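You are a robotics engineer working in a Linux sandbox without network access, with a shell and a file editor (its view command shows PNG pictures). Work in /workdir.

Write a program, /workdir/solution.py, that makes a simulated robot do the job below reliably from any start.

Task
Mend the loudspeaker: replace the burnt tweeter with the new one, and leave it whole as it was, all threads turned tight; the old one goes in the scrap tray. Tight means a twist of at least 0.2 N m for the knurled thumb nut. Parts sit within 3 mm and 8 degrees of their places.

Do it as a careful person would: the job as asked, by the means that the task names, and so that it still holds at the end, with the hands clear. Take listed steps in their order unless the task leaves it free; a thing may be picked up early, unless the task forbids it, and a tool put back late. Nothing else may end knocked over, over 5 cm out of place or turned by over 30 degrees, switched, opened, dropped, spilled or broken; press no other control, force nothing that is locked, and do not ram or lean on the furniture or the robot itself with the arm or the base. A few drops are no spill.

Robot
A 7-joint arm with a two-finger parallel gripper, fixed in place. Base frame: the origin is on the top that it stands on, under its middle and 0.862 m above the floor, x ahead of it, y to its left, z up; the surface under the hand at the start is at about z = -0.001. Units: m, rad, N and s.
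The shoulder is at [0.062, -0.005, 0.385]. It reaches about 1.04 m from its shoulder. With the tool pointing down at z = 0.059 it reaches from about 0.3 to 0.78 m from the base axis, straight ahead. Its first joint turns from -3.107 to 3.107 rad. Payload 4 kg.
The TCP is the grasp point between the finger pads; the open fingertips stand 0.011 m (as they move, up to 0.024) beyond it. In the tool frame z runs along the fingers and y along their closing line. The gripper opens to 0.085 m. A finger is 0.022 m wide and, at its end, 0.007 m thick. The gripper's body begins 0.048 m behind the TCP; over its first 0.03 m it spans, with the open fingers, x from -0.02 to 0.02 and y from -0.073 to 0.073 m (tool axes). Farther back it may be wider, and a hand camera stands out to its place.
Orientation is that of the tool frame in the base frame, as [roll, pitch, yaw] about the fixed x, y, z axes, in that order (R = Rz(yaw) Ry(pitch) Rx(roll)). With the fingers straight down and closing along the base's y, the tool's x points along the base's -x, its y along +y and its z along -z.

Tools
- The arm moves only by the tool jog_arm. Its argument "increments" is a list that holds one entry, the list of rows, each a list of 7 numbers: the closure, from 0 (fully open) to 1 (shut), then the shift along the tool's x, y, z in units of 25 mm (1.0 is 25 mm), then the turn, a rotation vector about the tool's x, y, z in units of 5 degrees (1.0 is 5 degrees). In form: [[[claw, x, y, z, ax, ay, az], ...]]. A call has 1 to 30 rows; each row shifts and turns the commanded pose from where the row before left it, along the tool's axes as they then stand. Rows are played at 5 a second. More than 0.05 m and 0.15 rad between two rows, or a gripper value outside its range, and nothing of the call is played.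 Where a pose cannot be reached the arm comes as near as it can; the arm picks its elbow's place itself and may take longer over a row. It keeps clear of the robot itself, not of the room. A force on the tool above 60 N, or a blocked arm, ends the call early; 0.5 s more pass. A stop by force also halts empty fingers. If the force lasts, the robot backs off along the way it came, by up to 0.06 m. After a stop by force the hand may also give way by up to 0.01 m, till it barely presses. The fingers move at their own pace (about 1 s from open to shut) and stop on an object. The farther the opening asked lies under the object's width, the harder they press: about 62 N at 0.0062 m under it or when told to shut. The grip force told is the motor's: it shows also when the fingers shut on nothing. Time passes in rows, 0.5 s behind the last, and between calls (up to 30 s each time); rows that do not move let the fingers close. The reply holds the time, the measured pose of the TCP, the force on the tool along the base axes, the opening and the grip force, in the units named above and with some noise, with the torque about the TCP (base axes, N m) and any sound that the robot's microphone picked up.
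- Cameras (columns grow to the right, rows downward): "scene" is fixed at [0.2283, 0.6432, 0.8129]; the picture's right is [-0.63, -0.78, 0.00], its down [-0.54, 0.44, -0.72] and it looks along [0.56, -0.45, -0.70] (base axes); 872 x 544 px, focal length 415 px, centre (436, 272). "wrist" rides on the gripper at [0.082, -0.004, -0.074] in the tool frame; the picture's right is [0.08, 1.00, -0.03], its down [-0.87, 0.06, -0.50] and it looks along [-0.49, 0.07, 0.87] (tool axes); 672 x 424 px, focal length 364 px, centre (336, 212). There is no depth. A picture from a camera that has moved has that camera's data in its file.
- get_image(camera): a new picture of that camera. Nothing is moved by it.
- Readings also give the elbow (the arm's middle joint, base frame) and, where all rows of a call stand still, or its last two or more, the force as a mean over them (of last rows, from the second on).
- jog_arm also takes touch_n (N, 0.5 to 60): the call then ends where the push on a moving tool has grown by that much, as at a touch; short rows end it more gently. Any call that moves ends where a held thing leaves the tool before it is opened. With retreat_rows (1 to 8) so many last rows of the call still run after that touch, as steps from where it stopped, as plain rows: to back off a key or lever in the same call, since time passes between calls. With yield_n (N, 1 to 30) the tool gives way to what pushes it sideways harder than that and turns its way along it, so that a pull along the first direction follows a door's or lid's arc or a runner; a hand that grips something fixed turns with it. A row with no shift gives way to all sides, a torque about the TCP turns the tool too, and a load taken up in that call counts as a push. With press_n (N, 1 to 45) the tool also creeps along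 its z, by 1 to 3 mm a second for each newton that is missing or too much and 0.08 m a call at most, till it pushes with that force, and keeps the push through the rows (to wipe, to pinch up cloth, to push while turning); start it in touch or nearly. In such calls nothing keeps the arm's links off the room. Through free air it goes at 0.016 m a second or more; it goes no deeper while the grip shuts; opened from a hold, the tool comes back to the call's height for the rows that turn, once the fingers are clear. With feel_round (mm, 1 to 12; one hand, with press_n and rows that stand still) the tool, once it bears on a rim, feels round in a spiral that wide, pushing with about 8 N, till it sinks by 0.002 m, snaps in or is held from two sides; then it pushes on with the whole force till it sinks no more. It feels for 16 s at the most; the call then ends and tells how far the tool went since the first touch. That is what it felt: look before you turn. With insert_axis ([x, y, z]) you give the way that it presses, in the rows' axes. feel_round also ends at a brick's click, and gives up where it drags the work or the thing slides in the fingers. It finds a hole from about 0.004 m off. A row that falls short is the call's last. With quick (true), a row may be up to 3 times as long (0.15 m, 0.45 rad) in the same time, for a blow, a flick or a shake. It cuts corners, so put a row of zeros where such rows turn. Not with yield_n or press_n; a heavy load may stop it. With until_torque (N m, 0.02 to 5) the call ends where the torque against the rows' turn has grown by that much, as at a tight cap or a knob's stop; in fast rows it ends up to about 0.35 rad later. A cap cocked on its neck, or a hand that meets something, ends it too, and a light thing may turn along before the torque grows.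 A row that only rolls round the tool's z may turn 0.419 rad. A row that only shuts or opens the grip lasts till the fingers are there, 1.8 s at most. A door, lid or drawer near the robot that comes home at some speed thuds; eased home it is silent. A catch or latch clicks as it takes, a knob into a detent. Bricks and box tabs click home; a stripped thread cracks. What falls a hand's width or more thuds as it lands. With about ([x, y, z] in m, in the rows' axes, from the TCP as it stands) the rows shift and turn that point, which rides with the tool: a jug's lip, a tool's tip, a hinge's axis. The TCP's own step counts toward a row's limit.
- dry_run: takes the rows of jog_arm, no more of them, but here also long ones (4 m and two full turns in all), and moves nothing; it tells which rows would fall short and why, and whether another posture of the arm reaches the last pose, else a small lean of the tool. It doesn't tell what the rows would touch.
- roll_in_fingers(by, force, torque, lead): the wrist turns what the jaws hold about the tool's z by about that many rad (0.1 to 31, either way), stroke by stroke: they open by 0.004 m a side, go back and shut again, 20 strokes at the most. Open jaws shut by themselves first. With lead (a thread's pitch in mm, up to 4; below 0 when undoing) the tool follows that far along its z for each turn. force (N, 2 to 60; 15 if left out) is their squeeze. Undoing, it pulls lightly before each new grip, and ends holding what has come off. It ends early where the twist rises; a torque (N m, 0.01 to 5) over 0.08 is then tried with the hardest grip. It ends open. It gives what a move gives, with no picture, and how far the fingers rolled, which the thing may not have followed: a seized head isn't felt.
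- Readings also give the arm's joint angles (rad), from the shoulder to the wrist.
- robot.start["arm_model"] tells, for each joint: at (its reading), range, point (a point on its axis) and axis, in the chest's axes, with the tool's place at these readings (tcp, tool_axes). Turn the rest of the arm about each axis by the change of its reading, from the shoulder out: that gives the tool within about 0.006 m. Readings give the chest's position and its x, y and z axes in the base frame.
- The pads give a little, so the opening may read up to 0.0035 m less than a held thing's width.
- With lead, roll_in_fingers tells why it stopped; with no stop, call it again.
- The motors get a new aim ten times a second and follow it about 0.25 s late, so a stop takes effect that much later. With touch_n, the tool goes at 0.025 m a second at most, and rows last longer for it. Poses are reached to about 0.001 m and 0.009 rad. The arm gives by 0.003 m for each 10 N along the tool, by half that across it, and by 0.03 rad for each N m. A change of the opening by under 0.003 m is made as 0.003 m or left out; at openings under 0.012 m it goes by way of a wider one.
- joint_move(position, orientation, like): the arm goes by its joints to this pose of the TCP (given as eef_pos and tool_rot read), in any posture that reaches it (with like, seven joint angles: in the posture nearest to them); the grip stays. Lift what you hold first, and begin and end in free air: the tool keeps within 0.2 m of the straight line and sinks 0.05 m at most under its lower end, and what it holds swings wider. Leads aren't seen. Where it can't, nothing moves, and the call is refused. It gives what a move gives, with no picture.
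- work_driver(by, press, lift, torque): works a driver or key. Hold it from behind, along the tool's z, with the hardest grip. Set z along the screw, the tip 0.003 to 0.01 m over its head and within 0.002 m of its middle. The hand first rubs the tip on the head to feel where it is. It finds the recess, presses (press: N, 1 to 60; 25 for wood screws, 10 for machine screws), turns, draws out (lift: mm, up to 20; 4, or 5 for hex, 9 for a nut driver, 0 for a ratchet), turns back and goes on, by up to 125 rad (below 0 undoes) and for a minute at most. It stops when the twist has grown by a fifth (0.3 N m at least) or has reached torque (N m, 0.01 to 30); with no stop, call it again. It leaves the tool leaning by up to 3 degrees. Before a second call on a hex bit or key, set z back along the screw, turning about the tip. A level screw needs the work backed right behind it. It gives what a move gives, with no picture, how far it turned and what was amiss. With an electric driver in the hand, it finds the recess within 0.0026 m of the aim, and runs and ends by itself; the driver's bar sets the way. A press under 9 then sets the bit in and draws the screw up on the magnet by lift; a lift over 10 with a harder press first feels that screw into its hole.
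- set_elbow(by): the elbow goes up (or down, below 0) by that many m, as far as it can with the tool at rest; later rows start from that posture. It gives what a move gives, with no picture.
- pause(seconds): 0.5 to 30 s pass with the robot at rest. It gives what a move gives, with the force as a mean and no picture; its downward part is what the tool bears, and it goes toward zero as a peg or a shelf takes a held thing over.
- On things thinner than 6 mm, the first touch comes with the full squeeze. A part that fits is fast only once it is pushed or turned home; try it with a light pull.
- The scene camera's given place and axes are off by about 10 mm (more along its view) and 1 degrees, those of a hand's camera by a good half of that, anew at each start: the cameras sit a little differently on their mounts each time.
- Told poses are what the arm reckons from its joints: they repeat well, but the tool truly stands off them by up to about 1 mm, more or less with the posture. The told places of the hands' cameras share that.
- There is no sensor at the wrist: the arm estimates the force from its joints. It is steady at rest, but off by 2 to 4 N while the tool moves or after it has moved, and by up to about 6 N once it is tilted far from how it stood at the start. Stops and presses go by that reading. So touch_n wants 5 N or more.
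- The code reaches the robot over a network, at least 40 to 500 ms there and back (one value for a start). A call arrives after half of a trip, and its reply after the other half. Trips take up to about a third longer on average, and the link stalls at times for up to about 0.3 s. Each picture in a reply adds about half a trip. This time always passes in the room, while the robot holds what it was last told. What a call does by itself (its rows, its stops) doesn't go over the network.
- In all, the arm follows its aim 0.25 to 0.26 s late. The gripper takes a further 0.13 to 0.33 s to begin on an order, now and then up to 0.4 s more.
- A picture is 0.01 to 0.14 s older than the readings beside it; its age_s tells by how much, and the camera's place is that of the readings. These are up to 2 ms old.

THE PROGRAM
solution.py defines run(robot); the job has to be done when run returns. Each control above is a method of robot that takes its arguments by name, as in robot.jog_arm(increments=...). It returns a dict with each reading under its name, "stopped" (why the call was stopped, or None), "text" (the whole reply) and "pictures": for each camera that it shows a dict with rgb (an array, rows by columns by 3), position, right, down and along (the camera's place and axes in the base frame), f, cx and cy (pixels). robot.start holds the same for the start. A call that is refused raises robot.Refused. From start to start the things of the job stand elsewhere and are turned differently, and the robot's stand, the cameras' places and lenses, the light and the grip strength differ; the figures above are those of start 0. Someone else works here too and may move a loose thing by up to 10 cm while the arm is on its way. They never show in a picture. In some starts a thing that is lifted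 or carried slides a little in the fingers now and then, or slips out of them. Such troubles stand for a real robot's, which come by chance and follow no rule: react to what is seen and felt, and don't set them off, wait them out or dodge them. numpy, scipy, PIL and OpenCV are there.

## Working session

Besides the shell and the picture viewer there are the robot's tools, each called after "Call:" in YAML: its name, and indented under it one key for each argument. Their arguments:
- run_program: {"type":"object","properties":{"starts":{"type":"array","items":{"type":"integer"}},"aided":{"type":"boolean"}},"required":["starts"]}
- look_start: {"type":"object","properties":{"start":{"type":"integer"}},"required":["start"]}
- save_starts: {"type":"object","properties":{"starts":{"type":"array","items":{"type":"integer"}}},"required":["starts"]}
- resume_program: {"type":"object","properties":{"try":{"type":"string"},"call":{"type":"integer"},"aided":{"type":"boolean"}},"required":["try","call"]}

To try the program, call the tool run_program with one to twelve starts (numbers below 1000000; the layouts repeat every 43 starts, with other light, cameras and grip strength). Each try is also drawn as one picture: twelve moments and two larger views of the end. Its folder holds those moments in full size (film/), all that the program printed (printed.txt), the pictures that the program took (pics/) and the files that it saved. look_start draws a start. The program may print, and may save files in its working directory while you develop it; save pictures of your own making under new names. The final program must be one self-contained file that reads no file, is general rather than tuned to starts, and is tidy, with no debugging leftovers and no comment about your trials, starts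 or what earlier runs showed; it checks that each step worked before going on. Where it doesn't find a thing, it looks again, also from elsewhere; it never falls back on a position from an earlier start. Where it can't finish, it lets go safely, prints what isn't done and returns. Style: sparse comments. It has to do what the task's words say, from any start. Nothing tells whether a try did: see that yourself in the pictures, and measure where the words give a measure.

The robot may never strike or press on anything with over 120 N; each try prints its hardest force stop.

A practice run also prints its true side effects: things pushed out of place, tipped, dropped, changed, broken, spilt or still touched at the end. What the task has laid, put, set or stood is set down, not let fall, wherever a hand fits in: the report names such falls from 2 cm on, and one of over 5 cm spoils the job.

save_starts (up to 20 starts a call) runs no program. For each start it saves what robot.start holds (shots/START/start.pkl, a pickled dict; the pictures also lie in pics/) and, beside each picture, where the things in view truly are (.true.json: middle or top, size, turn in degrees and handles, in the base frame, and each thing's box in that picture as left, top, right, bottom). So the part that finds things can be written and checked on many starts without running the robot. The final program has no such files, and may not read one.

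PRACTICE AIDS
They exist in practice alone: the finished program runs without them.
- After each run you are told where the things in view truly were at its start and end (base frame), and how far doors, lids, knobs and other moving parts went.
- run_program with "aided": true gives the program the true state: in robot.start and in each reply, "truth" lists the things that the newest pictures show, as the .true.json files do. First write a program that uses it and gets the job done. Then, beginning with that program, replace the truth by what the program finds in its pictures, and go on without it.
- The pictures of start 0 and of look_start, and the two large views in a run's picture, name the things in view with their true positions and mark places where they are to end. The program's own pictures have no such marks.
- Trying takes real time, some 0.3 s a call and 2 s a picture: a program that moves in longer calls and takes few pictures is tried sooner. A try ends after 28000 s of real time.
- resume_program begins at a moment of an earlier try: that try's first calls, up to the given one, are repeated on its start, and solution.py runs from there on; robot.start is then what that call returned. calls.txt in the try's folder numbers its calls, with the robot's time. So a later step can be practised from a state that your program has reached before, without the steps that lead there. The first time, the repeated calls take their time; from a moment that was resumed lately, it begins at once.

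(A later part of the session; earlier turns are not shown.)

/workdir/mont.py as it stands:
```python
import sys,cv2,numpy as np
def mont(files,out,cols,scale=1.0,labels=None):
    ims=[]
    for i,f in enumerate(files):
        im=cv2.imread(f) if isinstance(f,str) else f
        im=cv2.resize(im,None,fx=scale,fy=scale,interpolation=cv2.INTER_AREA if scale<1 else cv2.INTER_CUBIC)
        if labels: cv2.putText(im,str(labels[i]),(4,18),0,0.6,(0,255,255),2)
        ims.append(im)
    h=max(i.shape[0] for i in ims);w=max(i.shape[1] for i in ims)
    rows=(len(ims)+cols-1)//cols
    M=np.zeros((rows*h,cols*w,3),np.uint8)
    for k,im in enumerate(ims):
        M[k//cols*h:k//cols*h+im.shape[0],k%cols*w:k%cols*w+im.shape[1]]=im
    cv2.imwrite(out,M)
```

View /workdir/view/sc1.png

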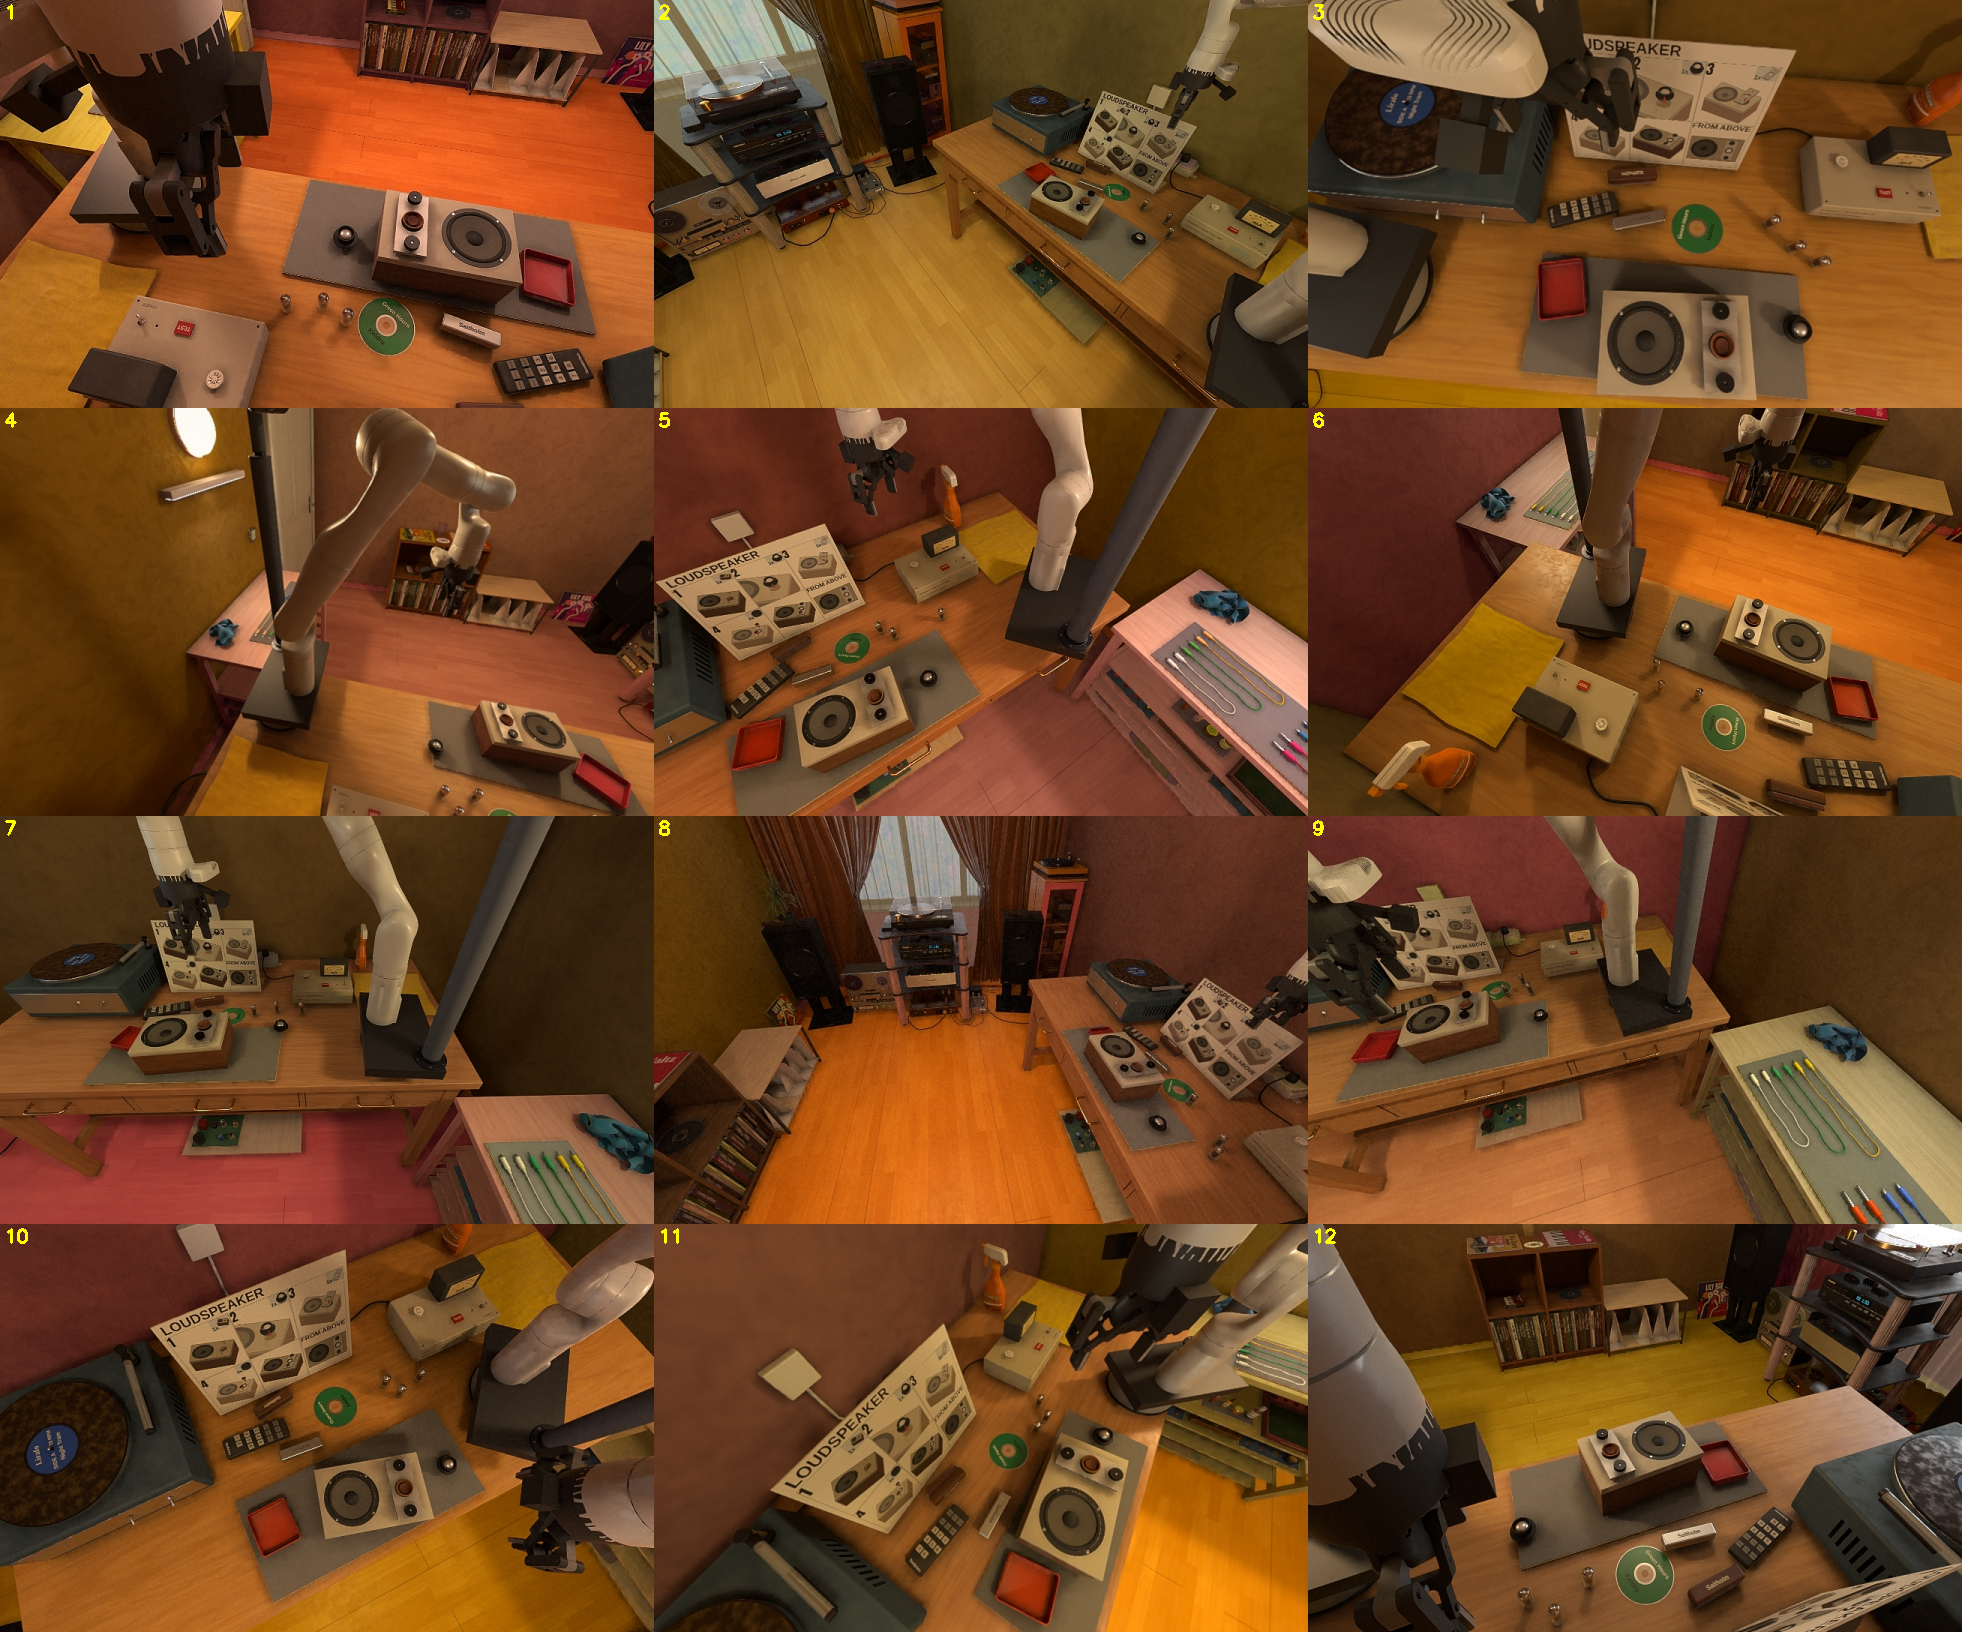

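View /workdir/view/wr1.png

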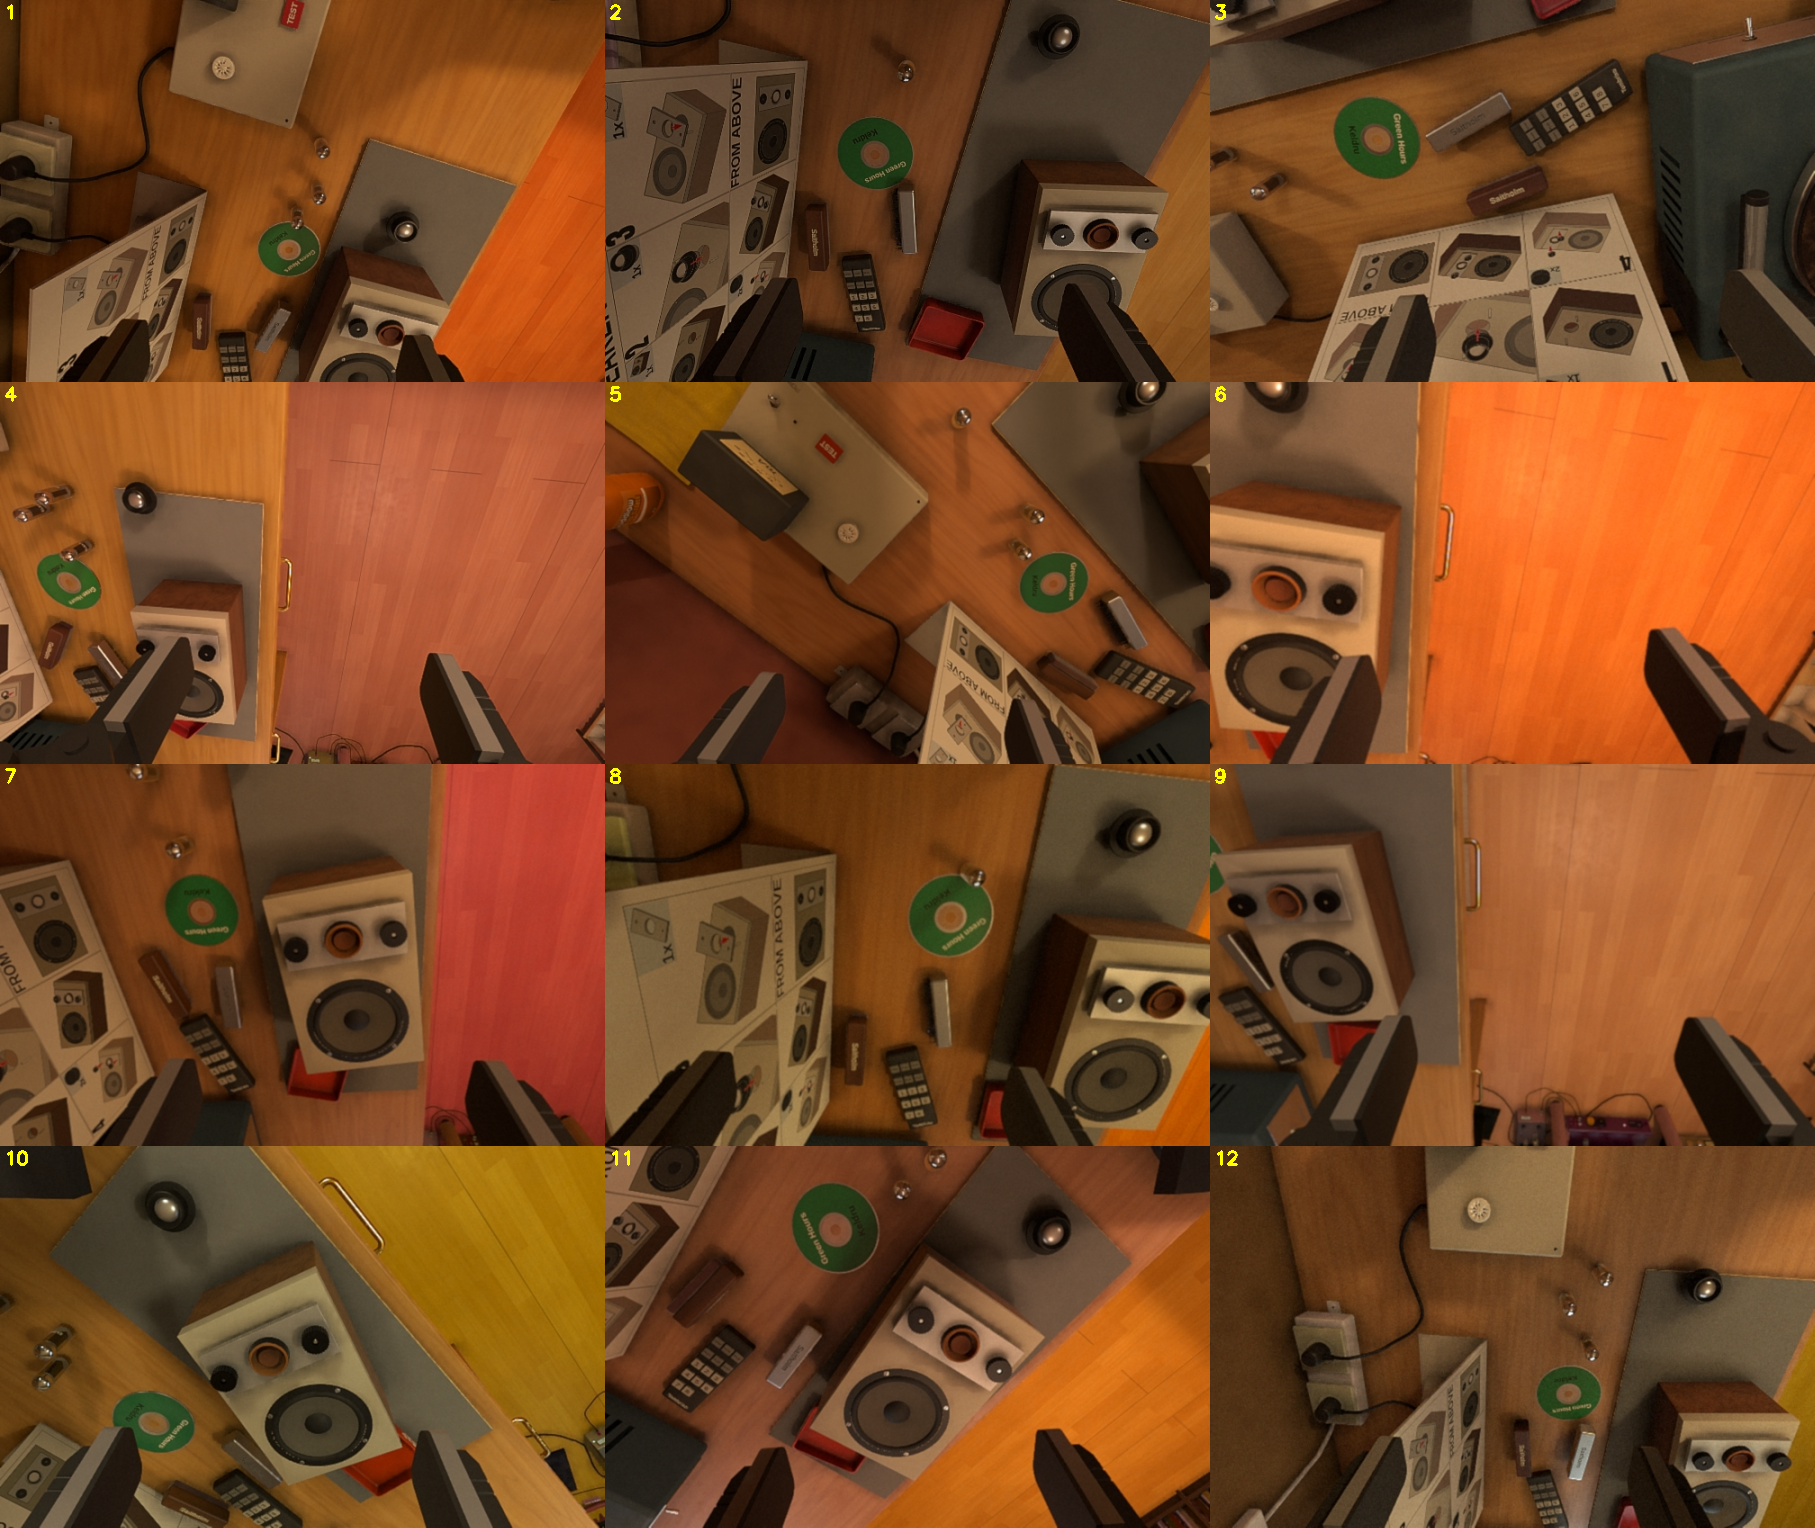

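```bash
cd /workdir; cat > summ.py <<'E'
import json,sys,pickle,glob,os,numpy as np
from scipy.spatial.transform import Rotation as Ro
np.set_printoptions(precision=3,suppress=True,linewidth=200)
for s in range(43):
    d=pickle.load(open(f'shots/{s}/start.pkl','rb'))
    t=json.load(open(f'shots/{s}/pics/000_scene.true.json'))['things']
    g=lambda k:next((o for o in t if k in o['name']),None)
    def pol(o):
        if o is None: return '   --      '
        p=o.get('centre',o.get('top')); return '%.2f/%4.0f'%(np.hypot(p[0]-.06,p[1]),np.degrees(np.arctan2(p[1],p[0]-.06)))
    R=Ro.from_euler('xyz',d['tool_rot']).as_matrix(); w=d['pictures']['wrist']
    c=g('cabinet')
    print(s,'old',pol(g('burnt')),'new',pol(g('new tw')),'tray',pol(g('tray')),'leaf',pol(g('leaflet')),'yaw',c['yaw'],'sz',c['size'][0],c['size'][2],c['foot_top_z'][0],'tilt',g('new tw') and g('new tw')['tilt'],R.T@(np.array(w['position'])-d['eef_pos']),R.T@w['along'],w['f'])
E
python3 summ.py;python3 -c "
from mont import *
S=list(range(13,43))
mont([f'shots/{s}/pics/000_scene.png' for s in S],f'view/sc13.png',5,0.46,S)
"
```

```text
0 old 0.47/  -0 new 0.30/   9 tray 0.79/   0 leaf 0.75/ -32 yaw -172.0 sz 0.241 0.134 0.008 tilt 0 [ 0.082 -0.006 -0.073] [-0.493  0.066  0.867] 364.0
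1 old 0.54/ -18 new 0.42/ -20 tray 0.83/ -17 leaf    --       yaw 167.0 sz 0.246 0.131 0.004 tilt 0 [ 0.086  0.005 -0.076] [-0.35   0.04   0.936] 371.6
2 old 0.52/ -14 new 0.35/ -30 tray 0.81/ -21 leaf 0.76/ -48 yaw 179.0 sz 0.218 0.12 0.0 tilt 0 [ 0.08  -0.005 -0.076] [-0.423 -0.037  0.906] 391.8
3 old 0.65/ -91 new 0.82/ -87 tray 0.37/ -88 leaf    --       yaw -80.0 sz 0.237 0.128 0.0 tilt 0 [ 0.08  -0.004 -0.078] [-0.422 -0.054  0.905] 407.5
4 old 0.63/  -1 new 0.45/ -10 tray 0.89/  -6 leaf    --       yaw 179.0 sz 0.212 0.12 0.002 tilt 0 [ 0.078 -0.002 -0.076] [-0.456 -0.059  0.888] 347.4
5 old 0.56/  59 new 0.43/  58 tray 0.84/  50 leaf 0.75/  24 yaw -136.0 sz 0.219 0.132 0.003 tilt 0 [ 0.087  0.001 -0.079] [-0.376 -0.031  0.926] 351.7
6 old 0.41/  -4 new 0.24/  -8 tray 0.73/ -13 leaf    --       yaw 166.0 sz 0.272 0.14 0.0 tilt 0 [ 0.076 -0.    -0.078] [-0.452  0.046  0.891] 409.9
7 old 0.54/  10 new 0.34/  -4 tray 0.83/   4 leaf    --       yaw -171.0 sz 0.243 0.126 0.0 tilt 0 [ 0.08  -0.002 -0.075] [-0.443 -0.058  0.895] 378.6
8 old 0.50/   4 new 0.35/   3 tray    --       leaf 0.68/ -32 yaw 180.0 sz 0.235 0.124 0.001 tilt 0 [ 0.078  0.004 -0.075] [-0.373  0.059  0.926] 376.4
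9 old 0.47/   0 new 0.29/   2 tray 0.77/  -2 leaf    --       yaw -177.0 sz 0.217 0.126 0.006 tilt 0 [ 0.082 -0.007 -0.073] [-0.497 -0.019  0.868] 375.9
10 old 0.43/  63 new 0.29/  73 tray 0.72/  50 leaf    --       yaw -153.0 sz 0.243 0.135 0.007 tilt 0 [ 0.082  0.005 -0.072] [-0.498  0.014  0.867] 427.0
11 old 0.42/ -61 new 0.25/ -66 tray 0.70/ -53 leaf    --       yaw 142.0 sz 0.274 0.138 0.002 tilt 0 [ 0.081  0.002 -0.074] [-0.394 -0.017  0.919] 374.7
12 old 0.49/  -6 new 0.30/ -19 tray 0.75/  -7 leaf 0.72/ -39 yaw -178.0 sz 0.231 0.119 0.004 tilt 0 [ 0.081 -0.002 -0.077] [-0.406 -0.053  0.912] 355.1
13 old 0.52/  -3 new 0.38/   7 tray    --       leaf    --       yaw 173.0 sz 0.231 0.124 0.004 tilt 0 [ 0.077  0.004 -0.077] [-0.457 -0.019  0.889] 396.6
14 old 0.51/  16 new 0.33/   1 tray 0.80/   8 leaf 0.75/ -21 yaw -177.0 sz 0.227 0.122 0.005 tilt 0 [ 0.08  -0.003 -0.074] [-0.389  0.01   0.921] 368.3
15 old 0.48/ -11 new 0.30/ -10 tray 0.77/  -9 leaf 0.73/ -44 yaw -180.0 sz 0.244 0.129 0.0 tilt 0 [ 0.081 -0.002 -0.079] [-0.46   0.05   0.886] 350.3
16 old 0.40/  13 new 0.29/  20 tray 0.71/   9 leaf 0.64/ -27 yaw -161.0 sz 0.255 0.141 0.005 tilt 0 [ 0.076  0.004 -0.073] [-0.358 -0.008  0.934] 353.3
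17 old 0.41/  46 new 0.26/  41 tray 0.69/  37 leaf 0.62/   1 yaw -139.0 sz 0.225 0.139 0.006 tilt 0 [ 0.077 -0.005 -0.072] [-0.403 -0.024  0.915] 374.1
18 old 0.54/  -4 new 0.44/   6 tray 0.81/  -4 leaf    --       yaw -174.0 sz 0.229 0.125 0.002 tilt 0 [ 0.08  -0.004 -0.072] [-0.394  0.023  0.919] 359.9
19 old 0.56/ -16 new 0.42/ -10 tray 0.81/ -19 leaf 0.78/ -48 yaw 160.0 sz 0.224 0.12 0.006 tilt 0 [ 0.079  0.    -0.072] [-0.374  0.053  0.926] 430.8
20 old 0.52/   4 new 0.38/   4 tray 0.82/   3 leaf 0.78/ -27 yaw -162.0 sz 0.252 0.14 0.008 tilt 0 [ 0.081  0.001 -0.075] [-0.359  0.048  0.932] 406.3
21 old 0.55/  -0 new 0.44/   8 tray 0.83/  -4 leaf 0.76/ -37 yaw 167.0 sz 0.248 0.127 0.009 tilt 0 [ 0.086 -0.007 -0.079] [-0.428 -0.052  0.902] 370.8
22 old 0.57/  15 new 0.37/  21 tray 0.86/  15 leaf    --       yaw -161.0 sz 0.212 0.118 0.003 tilt 0 [ 0.079 -0.007 -0.075] [-0.444 -0.024  0.896] 359.0
23 old 0.60/  78 new 0.81/  80 tray 0.32/  94 leaf    --       yaw 66.0 sz 0.25 0.133 0.006 tilt 0 [ 0.078 -0.007 -0.077] [-0.411 -0.022  0.911] 363.5
24 old 0.64/ -90 new 0.82/ -83 tray 0.31/ -86 leaf 0.64/ -48 yaw -76.0 sz 0.232 0.128 0.005 tilt 0 [ 0.079  0.004 -0.077] [-0.436 -0.035  0.899] 355.9
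25 old 0.47/   7 new 0.35/  11 tray 0.78/   5 leaf    --       yaw 176.0 sz 0.213 0.136 0.003 tilt 0 [ 0.078  0.004 -0.072] [-0.399 -0.026  0.917] 396.2
26 old 0.41/  10 new 0.27/ -12 tray 0.72/   3 leaf    --       yaw -178.0 sz 0.26 0.13 0.002 tilt 0 [ 0.079  0.002 -0.074] [-0.435  0.063  0.898] 411.6
27 old 0.54/   3 new 0.42/  -6 tray 0.84/  -3 leaf 0.78/ -34 yaw 158.0 sz 0.253 0.131 0.008 tilt 0 [ 0.079  0.001 -0.078] [-0.429  0.057  0.901] 363.2
28 old 0.63/  66 new 0.64/  77 tray 0.35/  82 leaf    --       yaw 60.0 sz 0.263 0.142 -0.001 tilt 0 [ 0.078 -0.006 -0.074] [-0.499  0.055  0.865] 347.5
29 old 0.47/ -13 new 0.31/ -27 tray 0.77/ -19 leaf    --       yaw 166.0 sz 0.245 0.136 0.007 tilt 0 [ 0.082 -0.002 -0.076] [-0.503  0.012  0.864] 362.3
30 old 0.52/  -1 new 0.38/   1 tray 0.84/  -1 leaf    --       yaw -169.0 sz 0.231 0.119 0.007 tilt 0 [ 0.079 -0.004 -0.074] [-0.455 -0.048  0.889] 408.6
31 old 0.46/ -85 new 0.24/ -92 tray 0.78/ -89 leaf 0.73/-121 yaw 100.0 sz 0.257 0.142 0.006 tilt 0 [ 0.076 -0.001 -0.077] [-0.502  0.057  0.863] 433.5
32 old 0.43/ -10 new 0.30/  -2 tray 0.78/ -13 leaf    --       yaw 165.0 sz 0.238 0.133 0.003 tilt 0 [ 0.081 -0.001 -0.072] [-0.478  0.066  0.876] 418.3
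33 old 0.45/  -1 new 0.28/  -7 tray 0.75/  -7 leaf    --       yaw 159.0 sz 0.246 0.131 0.003 tilt 0 [ 0.079 -0.006 -0.076] [-0.461 -0.044  0.886] 355.9
34 old 0.43/  56 new 0.28/  60 tray 0.70/  42 leaf 0.61/   4 yaw -159.0 sz 0.247 0.137 0.004 tilt 0 [ 0.079 -0.003 -0.079] [-0.435 -0.03   0.9  ] 391.9
35 old 0.41/  -6 new 0.29/ -26 tray 0.77/  -9 leaf    --       yaw 176.0 sz 0.239 0.131 -0.001 tilt 0 [ 0.08  -0.006 -0.073] [-0.484 -0.041  0.874] 376.0
36 old 0.47/ -10 new 0.31/ -16 tray 0.77/ -18 leaf 0.75/ -50 yaw 160.0 sz 0.233 0.129 0.006 tilt 0 [ 0.083  0.    -0.076] [-0.433  0.014  0.901] 376.8
37 old 0.42/ -16 new 0.26/ -37 tray 0.70/ -16 leaf 0.69/ -49 yaw 169.0 sz 0.236 0.135 0.009 tilt 0 [ 0.08   0.    -0.072] [-0.503  0.055  0.863] 405.5
38 old 0.57/ -12 new 0.46/  -9 tray    --       leaf    --       yaw 165.0 sz 0.273 0.133 0.003 tilt 0 [ 0.079  0.001 -0.074] [-0.375  0.026  0.927] 359.3
39 old 0.41/  -9 new 0.27/  -8 tray 0.70/ -14 leaf    --       yaw 168.0 sz 0.242 0.131 0.005 tilt 0 [ 0.083 -0.007 -0.076] [-0.36  -0.069  0.93 ] 395.4
40 old 0.49/  23 new 0.33/  13 tray 0.77/  13 leaf 0.72/ -21 yaw -165.0 sz 0.242 0.134 0.007 tilt 0 [ 0.079 -0.006 -0.075] [-0.486 -0.067  0.871] 412.8
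41 old 0.42/   5 new 0.32/   6 tray 0.69/  -3 leaf 0.65/ -36 yaw 176.0 sz 0.249 0.123 0.006 tilt 0 [ 0.078 -0.004 -0.073] [-0.471 -0.004  0.882] 369.9
42 old 0.46/ -15 new 0.28/ -24 tray 0.78/ -20 leaf    --       yaw 149.0 sz 0.229 0.134 0.004 tilt 0 [ 0.08  -0.006 -0.074] [-0.441  0.056  0.896] 386.9
```

View /workdir/view/sc13.png

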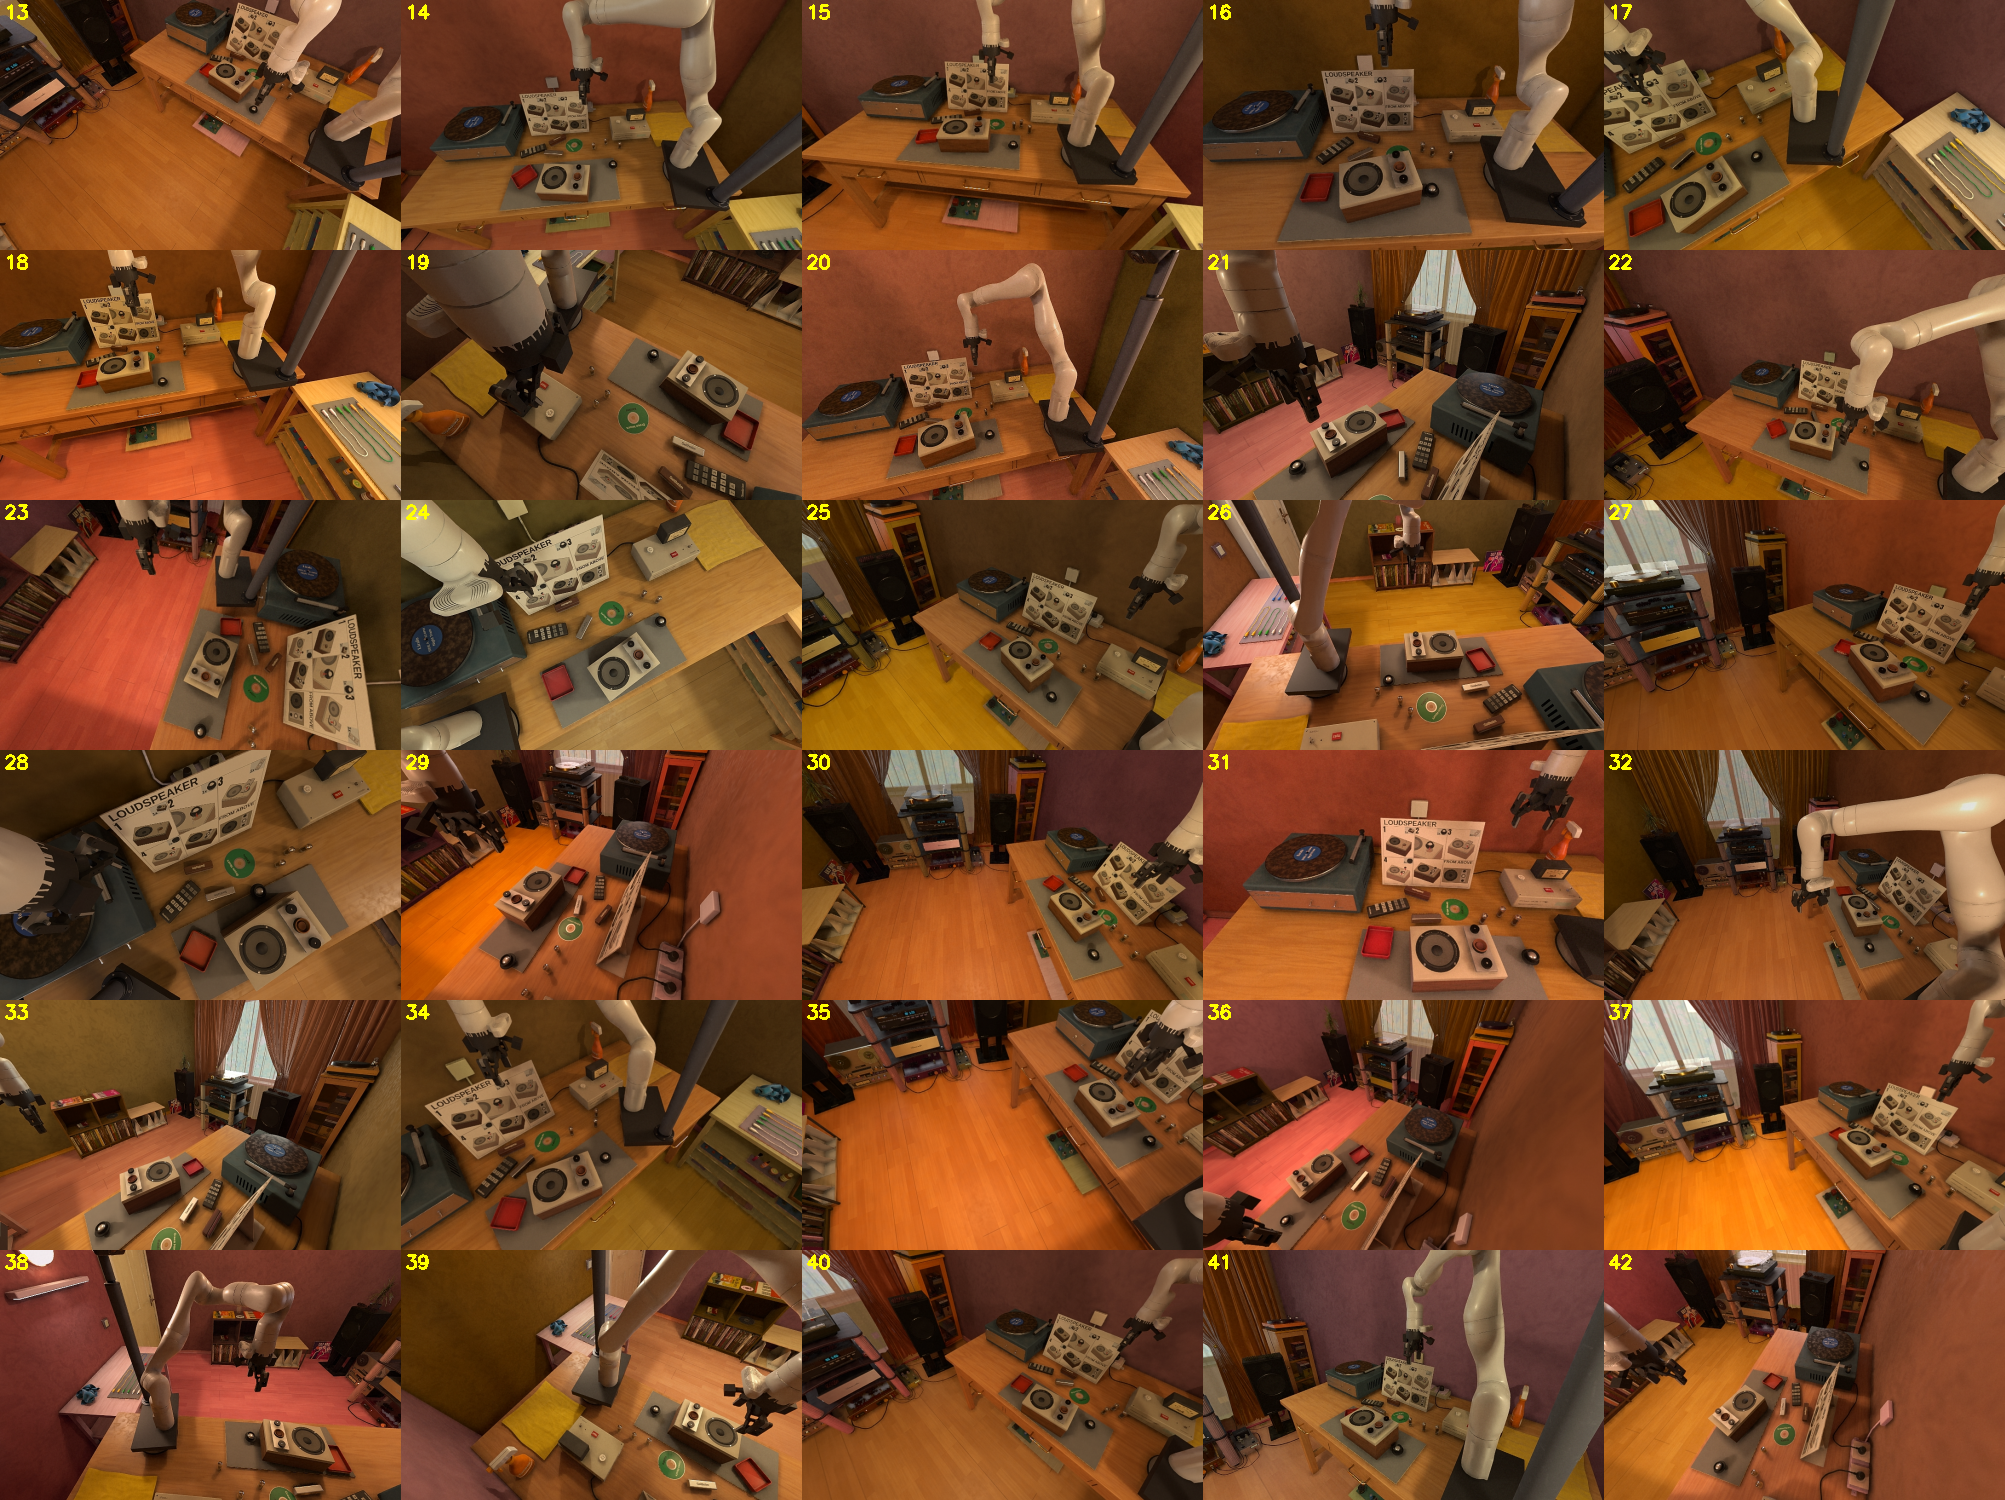

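```bash
cd /workdir; cat > base.py <<'E'
import pickle
import numpy as np, cv2
from scipy.spatial.transform import Rotation as Rot
np.set_printoptions(precision=4,suppress=True,linewidth=200)
R0=np.diag([-1.,1,-1])
def Rz(a): return Rot.from_euler('z',a).as_matrix()
def down(psi,lean=0.):
    return Rz(psi)@Rot.from_euler('y',-lean).as_matrix()@R0
class Arm:
    def __init__(s,robot):
        s.r=robot; s.claw=0.; s.take(robot.start); s.n=0
        if s.last['gripper_force']>1: s.claw=1.
        else: s.claw=float(np.clip(1-s.last['gripper_width']/.085,0,1))
    def take(s,d):
        s.last=d; s.p=np.array(d['eef_pos']); s.R=Rot.from_euler('xyz',d['tool_rot']).as_matrix(); return d
    def rows(s,p,R,step,turn):
        p=np.asarray(p,float); rv=Rot.from_matrix(s.R.T@R).as_rotvec()
        n=int(max(1,np.ceil(np.linalg.norm(p-s.p)/step),np.ceil(np.linalg.norm(rv)/turn)))
        out=[]
        for i in range(n):
            Ri=s.R@Rot.from_rotvec(rv*i/n).as_matrix()
            out.append([s.claw,*(Ri.T@(p-s.p)/n/.025),*(np.degrees(rv)/n/5)])
        return [[float(x) for x in r] for r in out]
    def go(s,p,R=None,step=.035,turn=.13,**k):
        R=s.R if R is None else R
        rows=s.rows(p,R,step,turn)
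        for i in range(0,len(rows),30):
            d=s.take(s.r.jog_arm(increments=[rows[i:i+30]],**k))
            if d['stopped']: break
        print('go',np.array(p),'err',s.p-p,Rot.from_matrix(s.R@R.T).as_rotvec(),'F',d['ft_force'],'w',d['gripper_width'],d['stopped'],d['clock'],list(d.get('pictures',{})))
        return d
    def grip(s,w):
        s.claw=float(np.clip(1-w/.085,0,1))
        d=s.take(s.r.jog_arm(increments=[[[s.claw,0,0,0,0,0,0]]]))
        print('grip',w,d['gripper_width'],d['gripper_force'],d['ft_force'],s.p); return d
    def pic(s,name,cam='wrist'):
        d=s.r.get_image(camera=cam)
        pickle.dump(d,open(name+'.pkl','wb')); return d
def thing(d,k): return [t for t in d['truth'] if k in t['name']]
E
cat base.py > solution.py; cat >> solution.py <<'E'
def run(robot):
    a=Arm(robot); S=robot.start
    print(S.keys()); 
    old=np.array(thing(S,'burnt')[0]['centre']); new=np.array(thing(S,'new tw')[0]['centre'])
    nuts=[np.array(t['centre']) for t in thing(S,'nut')]
    psi=np.radians(8)
    d=a.go([.66,-.05,.33],down(-np.pi/2,.5)); print(d['text']); print(d.keys())
    d=a.pic('leaf'); print(d['text'],d.keys())
    a.go(old+[0.03,0,.15],down(psi)); a.pic('a')
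    a.go(old+[0.02,0,.06],down(psi)); a.pic('b')
    a.go(old+[0.0,0,.06],down(psi,.5)); a.pic('c')
    a.go(old+[0.0,0,.12],down(psi)); 
    a.go(new+[0.0,0,.2],down(psi)); a.pic('d')
    a.go(new+[0.0,0,.07],down(psi)); a.pic('e')
    a.go(new+[0.0,0,.12],down(-np.pi/2,0)); 
    d=a.go(new+[0.0,0.01,.05],down(-np.pi/2,.5)); a.pic('f')
    a.pic('g','scene')
    print(d['text'])
    a.go(new+[0.0,0,.22],down(psi)); 
    n=nuts[0]
    a.go(n+[0,0,.1],down(psi+np.pi/2)); a.grip(.045)
    a.go(n+[0,0,.05]); a.go(n+[0,0,.018],step=.005,touch_n=8); a.pic('h')
    d=a.take(robot.roll_in_fingers(by=-31,lead=-1.0,torque=1.0)); print(d['text']); a.claw=1-(d['gripper_width']-.002)/.085 if d['gripper_force']>1 else 1-d['gripper_width']/.085
    d=a.pic('i'); print(thing(d,'nut'))
    a.go(a.p+[0,0,.05]);d=a.pic('j'); print(thing(d,'nut'))
E
```

```text
(no output)
```

Call:
run_program:
  starts: [0]
  aided: true

```text
start 0: the program ran to its end; ended at 94 s after 27 calls; force stops 0; side effects: ls nut1 was turned back after it was tightened; picture: runs/004_start0/film.png
truly, at the start (base frame, m): bookshelf loudspeaker cabinet middle [0.596, 0.007, 0.075], turned -172.0 degrees; new tweeter middle [0.356, 0.046, 0.026], turned -67.0 degrees; tweeter clamp bracket middle [0.528, -0.003, 0.126], turned -172.0 degrees; knurled thumb nut middle [0.521, 0.045, 0.137], turned -22.0 degrees; knurled thumb nut middle [0.535, -0.052, 0.137], turned -158.0 degrees; burnt tweeter middle [0.528, -0.003, 0.122], turned -172.0 degrees; scrap tray top [0.849, 0.001, 0.012], turned -75.0 degrees; power valve middle [0.451, -0.208, 0.032], turned -113.0 degrees; compact disc middle [0.594, -0.165, -0.001], turned -72.0 degrees; power valve middle [0.333, -0.158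, 0.032], turned -85.0 degrees; repair board middle [0.614, 0.051, 0.003], turned -175.0 degrees; carbon record brush middle [0.742, -0.157, 0.018], turned 39.0 degrees; loudspeaker leaflet middle [0.695, -0.391, 0.158], turned -175.0 degrees; velvet record pad middle [0.719, -0.271, 0.018], turned -14.0 degrees; remote stop key middle [0.785, -0.186, 0.02], slid to -0.0 (shut 0.0, open 0.002); remote pause key middle [0.792, -0.203, 0.02], slid to -0.0 (shut 0.0, open 0.002)
truly, at the end (base frame, m): bookshelf loudspeaker cabinet middle [0.596, 0.007, 0.075], turned -172.0 degrees; new tweeter middle [0.356, 0.046, 0.026], turned -67.0 degrees; tweeter clamp bracket middle [0.528, -0.004, 0.126], turned -171.0 degrees; knurled thumb nut middle [0.521, 0.046, 0.139], turned 100.0 degrees; knurled thumb nut middle [0.535, -0.052, 0.137], turned -158.0 degrees; burnt tweeter middle [0.528, -0.004, 0.122], turned -171.0 degrees; scrap tray top [0.849, 0.001, 0.012], turned -75.0 degrees; repair board middle [0.614, 0.051, 0.003], turned -175.0 degrees; compact disc middle [0.594, -0.165, -0.001], turned -72.0 degrees; power valve middle [0.451, -0.208, 0.032], turned -113.0 degrees; power valve middle [0.333, -0.158, 0.032], turned -85.0 degrees; carbon record brush middle [0.742, -0.157, 0.018], turned 39.0 degrees; work bench middle drawer middle [0.555, -0.048, -0.14], slid to 0.0 (shut 0.0, open 0.387); scrap tray middle [0.849, 0.001, 0.02], turned -75.0 degrees; power valve middle [0.248, -0.207, 0.032], turned -136.0 degrees; velvet record pad middle [0.719, -0.271, 0.018], turned -14.0 degrees
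truly, parts that move: remote stop key slides from 0 (shut) to 2 (open) mm: -0 at the start, -0 to -0 on the way, -0 at the end; remote pause key slides from 0 (shut) to 2 (open) mm: -0 at the start, -0 to -0 on the way, -0 at the end; remote next key slides from 0 (shut) to 2 (open) mm: -0 at the start, -0 to -0 on the way, -0 at the end; work bench middle drawer slides from 0 (shut) to 387 (open) mm: 0 at the start, 0 to 0 on the way, 0 at the end; valve tester test key slides from 0 (shut) to 2 (open) mm: -0 at the start, -0 to -0 on the way, -0 at the end
03 -0.0009 -0.0044] [ 0.0033 -0.0033  0.1992] F [1.7, -1.7, -1.0] w 0.0853 None 17.6 []
go [0.356 0.056 0.076] err [-0.0009 -0.0115  0.0648] [0.5039 0.0448 0.1963] F [0.7, -0.5, -1.7] w 0.0853 None 18.4 []
clock: 18.4
eef_pos: [0.3551, 0.0445, 0.1408]
tool_rot: [3.136, -0.005, 1.77]
ft_force: [0.7, -0.5, -1.7]
wrist_torque: [0.0, 0.19, -0.06]
gripper_width: 0.0853
gripper_force: 0.0
joint angles: [0.929, 1.728, 2.086, 2.363, -1.307, 2.047, -3.058]
elbow: [0.3197, 0.323, 0.3129]
out of reach, approached as far as the arm can: row 1 (row 1: joint 6, 7 at its end (1 is at the shoulder); short by 0.013 m and 0.105 rad)
joints allow a turn about the tool's z of: [0.0, -6.283]
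chest position: [-0.0, 0.0002, 0.3849]
chest axes: [[1.0, 0.0, 0.0], [0.0, 1.0, 0.0], [0.0, 0.0, 1.0]]
go [0.356 0.046 0.246] err [-0.0002  0.0007  0.0011] [-0.0033 -0.0025  0.006 ] F [0.3, -2.4, -2.9] w 0.0853 None 21.8 []
go [0.521 0.045 0.237] err [ 0.     -0.0012 -0.0009] [-0.0012  0.0014 -0.0038] F [0.6, -3.2, -0.7] w 0.0853 None 25.0 []
grip 0.045 0.0453 0.1 [-0.2, -2.6, -0.2] [0.521  0.0438 0.2361]
go [0.521 0.045 0.187] err [-0.0002 -0.0005 -0.0003] [-0.0003  0.002  -0.002 ] F [-0.3, -2.9, -0.6] w 0.0453 None 27.6 []
go [0.521 0.045 0.155] err [0.0004 0.0007 0.0005] [-0.     0.     0.002] F [2.2, -2.0, -1.3] w 0.0453 None 29.6 []
clock: 93.1
eef_pos: [0.522, 0.0462, 0.1575]
tool_rot: [-3.138, 0.007, -2.489]
ft_force: [0.2, -2.0, 1.5]
mean force: [0.3, -1.83, 1.31]
wrist_torque: [0.19, 0.04, -0.1]
gripper_width: 0.0384
gripper_force: 0.2
joint angles: [-0.449, 0.904, -0.909, 1.761, 0.881, 0.932, 2.95]
elbow: [0.352, -0.1489, 0.6491]
chest position: [-0.0, 0.0002, 0.3849]
chest axes: [[1.0, 0.0, 0.0], [0.0, 1.0, 0.0], [0.0, 0.0, 1.0]]
fingers rolled: -14.661
strokes: 5
[{'name': 'knurled thumb nut', 'centre': [0.521, 0.046, 0.139], 'size': [0.026, 0.026, 0.014], 'yaw': 100.0, 'tilt': 0, 'foot_top_z': [0.132, 0.146]}, {'name': 'knurled thumb nut', 'centre': [0.535, -0.052, 0.137], 'size': [0.026, 0.026, 0.014], 'yaw': -158.0, 'tilt': 0, 'foot_top_z': [0.13, 0.144]}]
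go [0.522  0.0462 0.2075] err [ 0.0003 -0.0002  0.0009] [ 0.0012 -0.0016 -0.    ] F [1.8, -0.3, -1.5] w 0.0384 None 94.3 []
[{'name': 'knurled thumb nut', 'centre': [0.521, 0.046, 0.139], 'size': [0.026, 0.026, 0.014], 'yaw': 100.0, 'tilt': 0, 'foot_top_z': [0.132, 0.146]}, {'name': 'knurled thumb nut', 'centre': [0.535, -0.052, 0.137], 'size': [0.026, 0.026, 0.014], 'yaw': -158.0, 'tilt': 0, 'foot_top_z': [0.13, 0.144]}]
```

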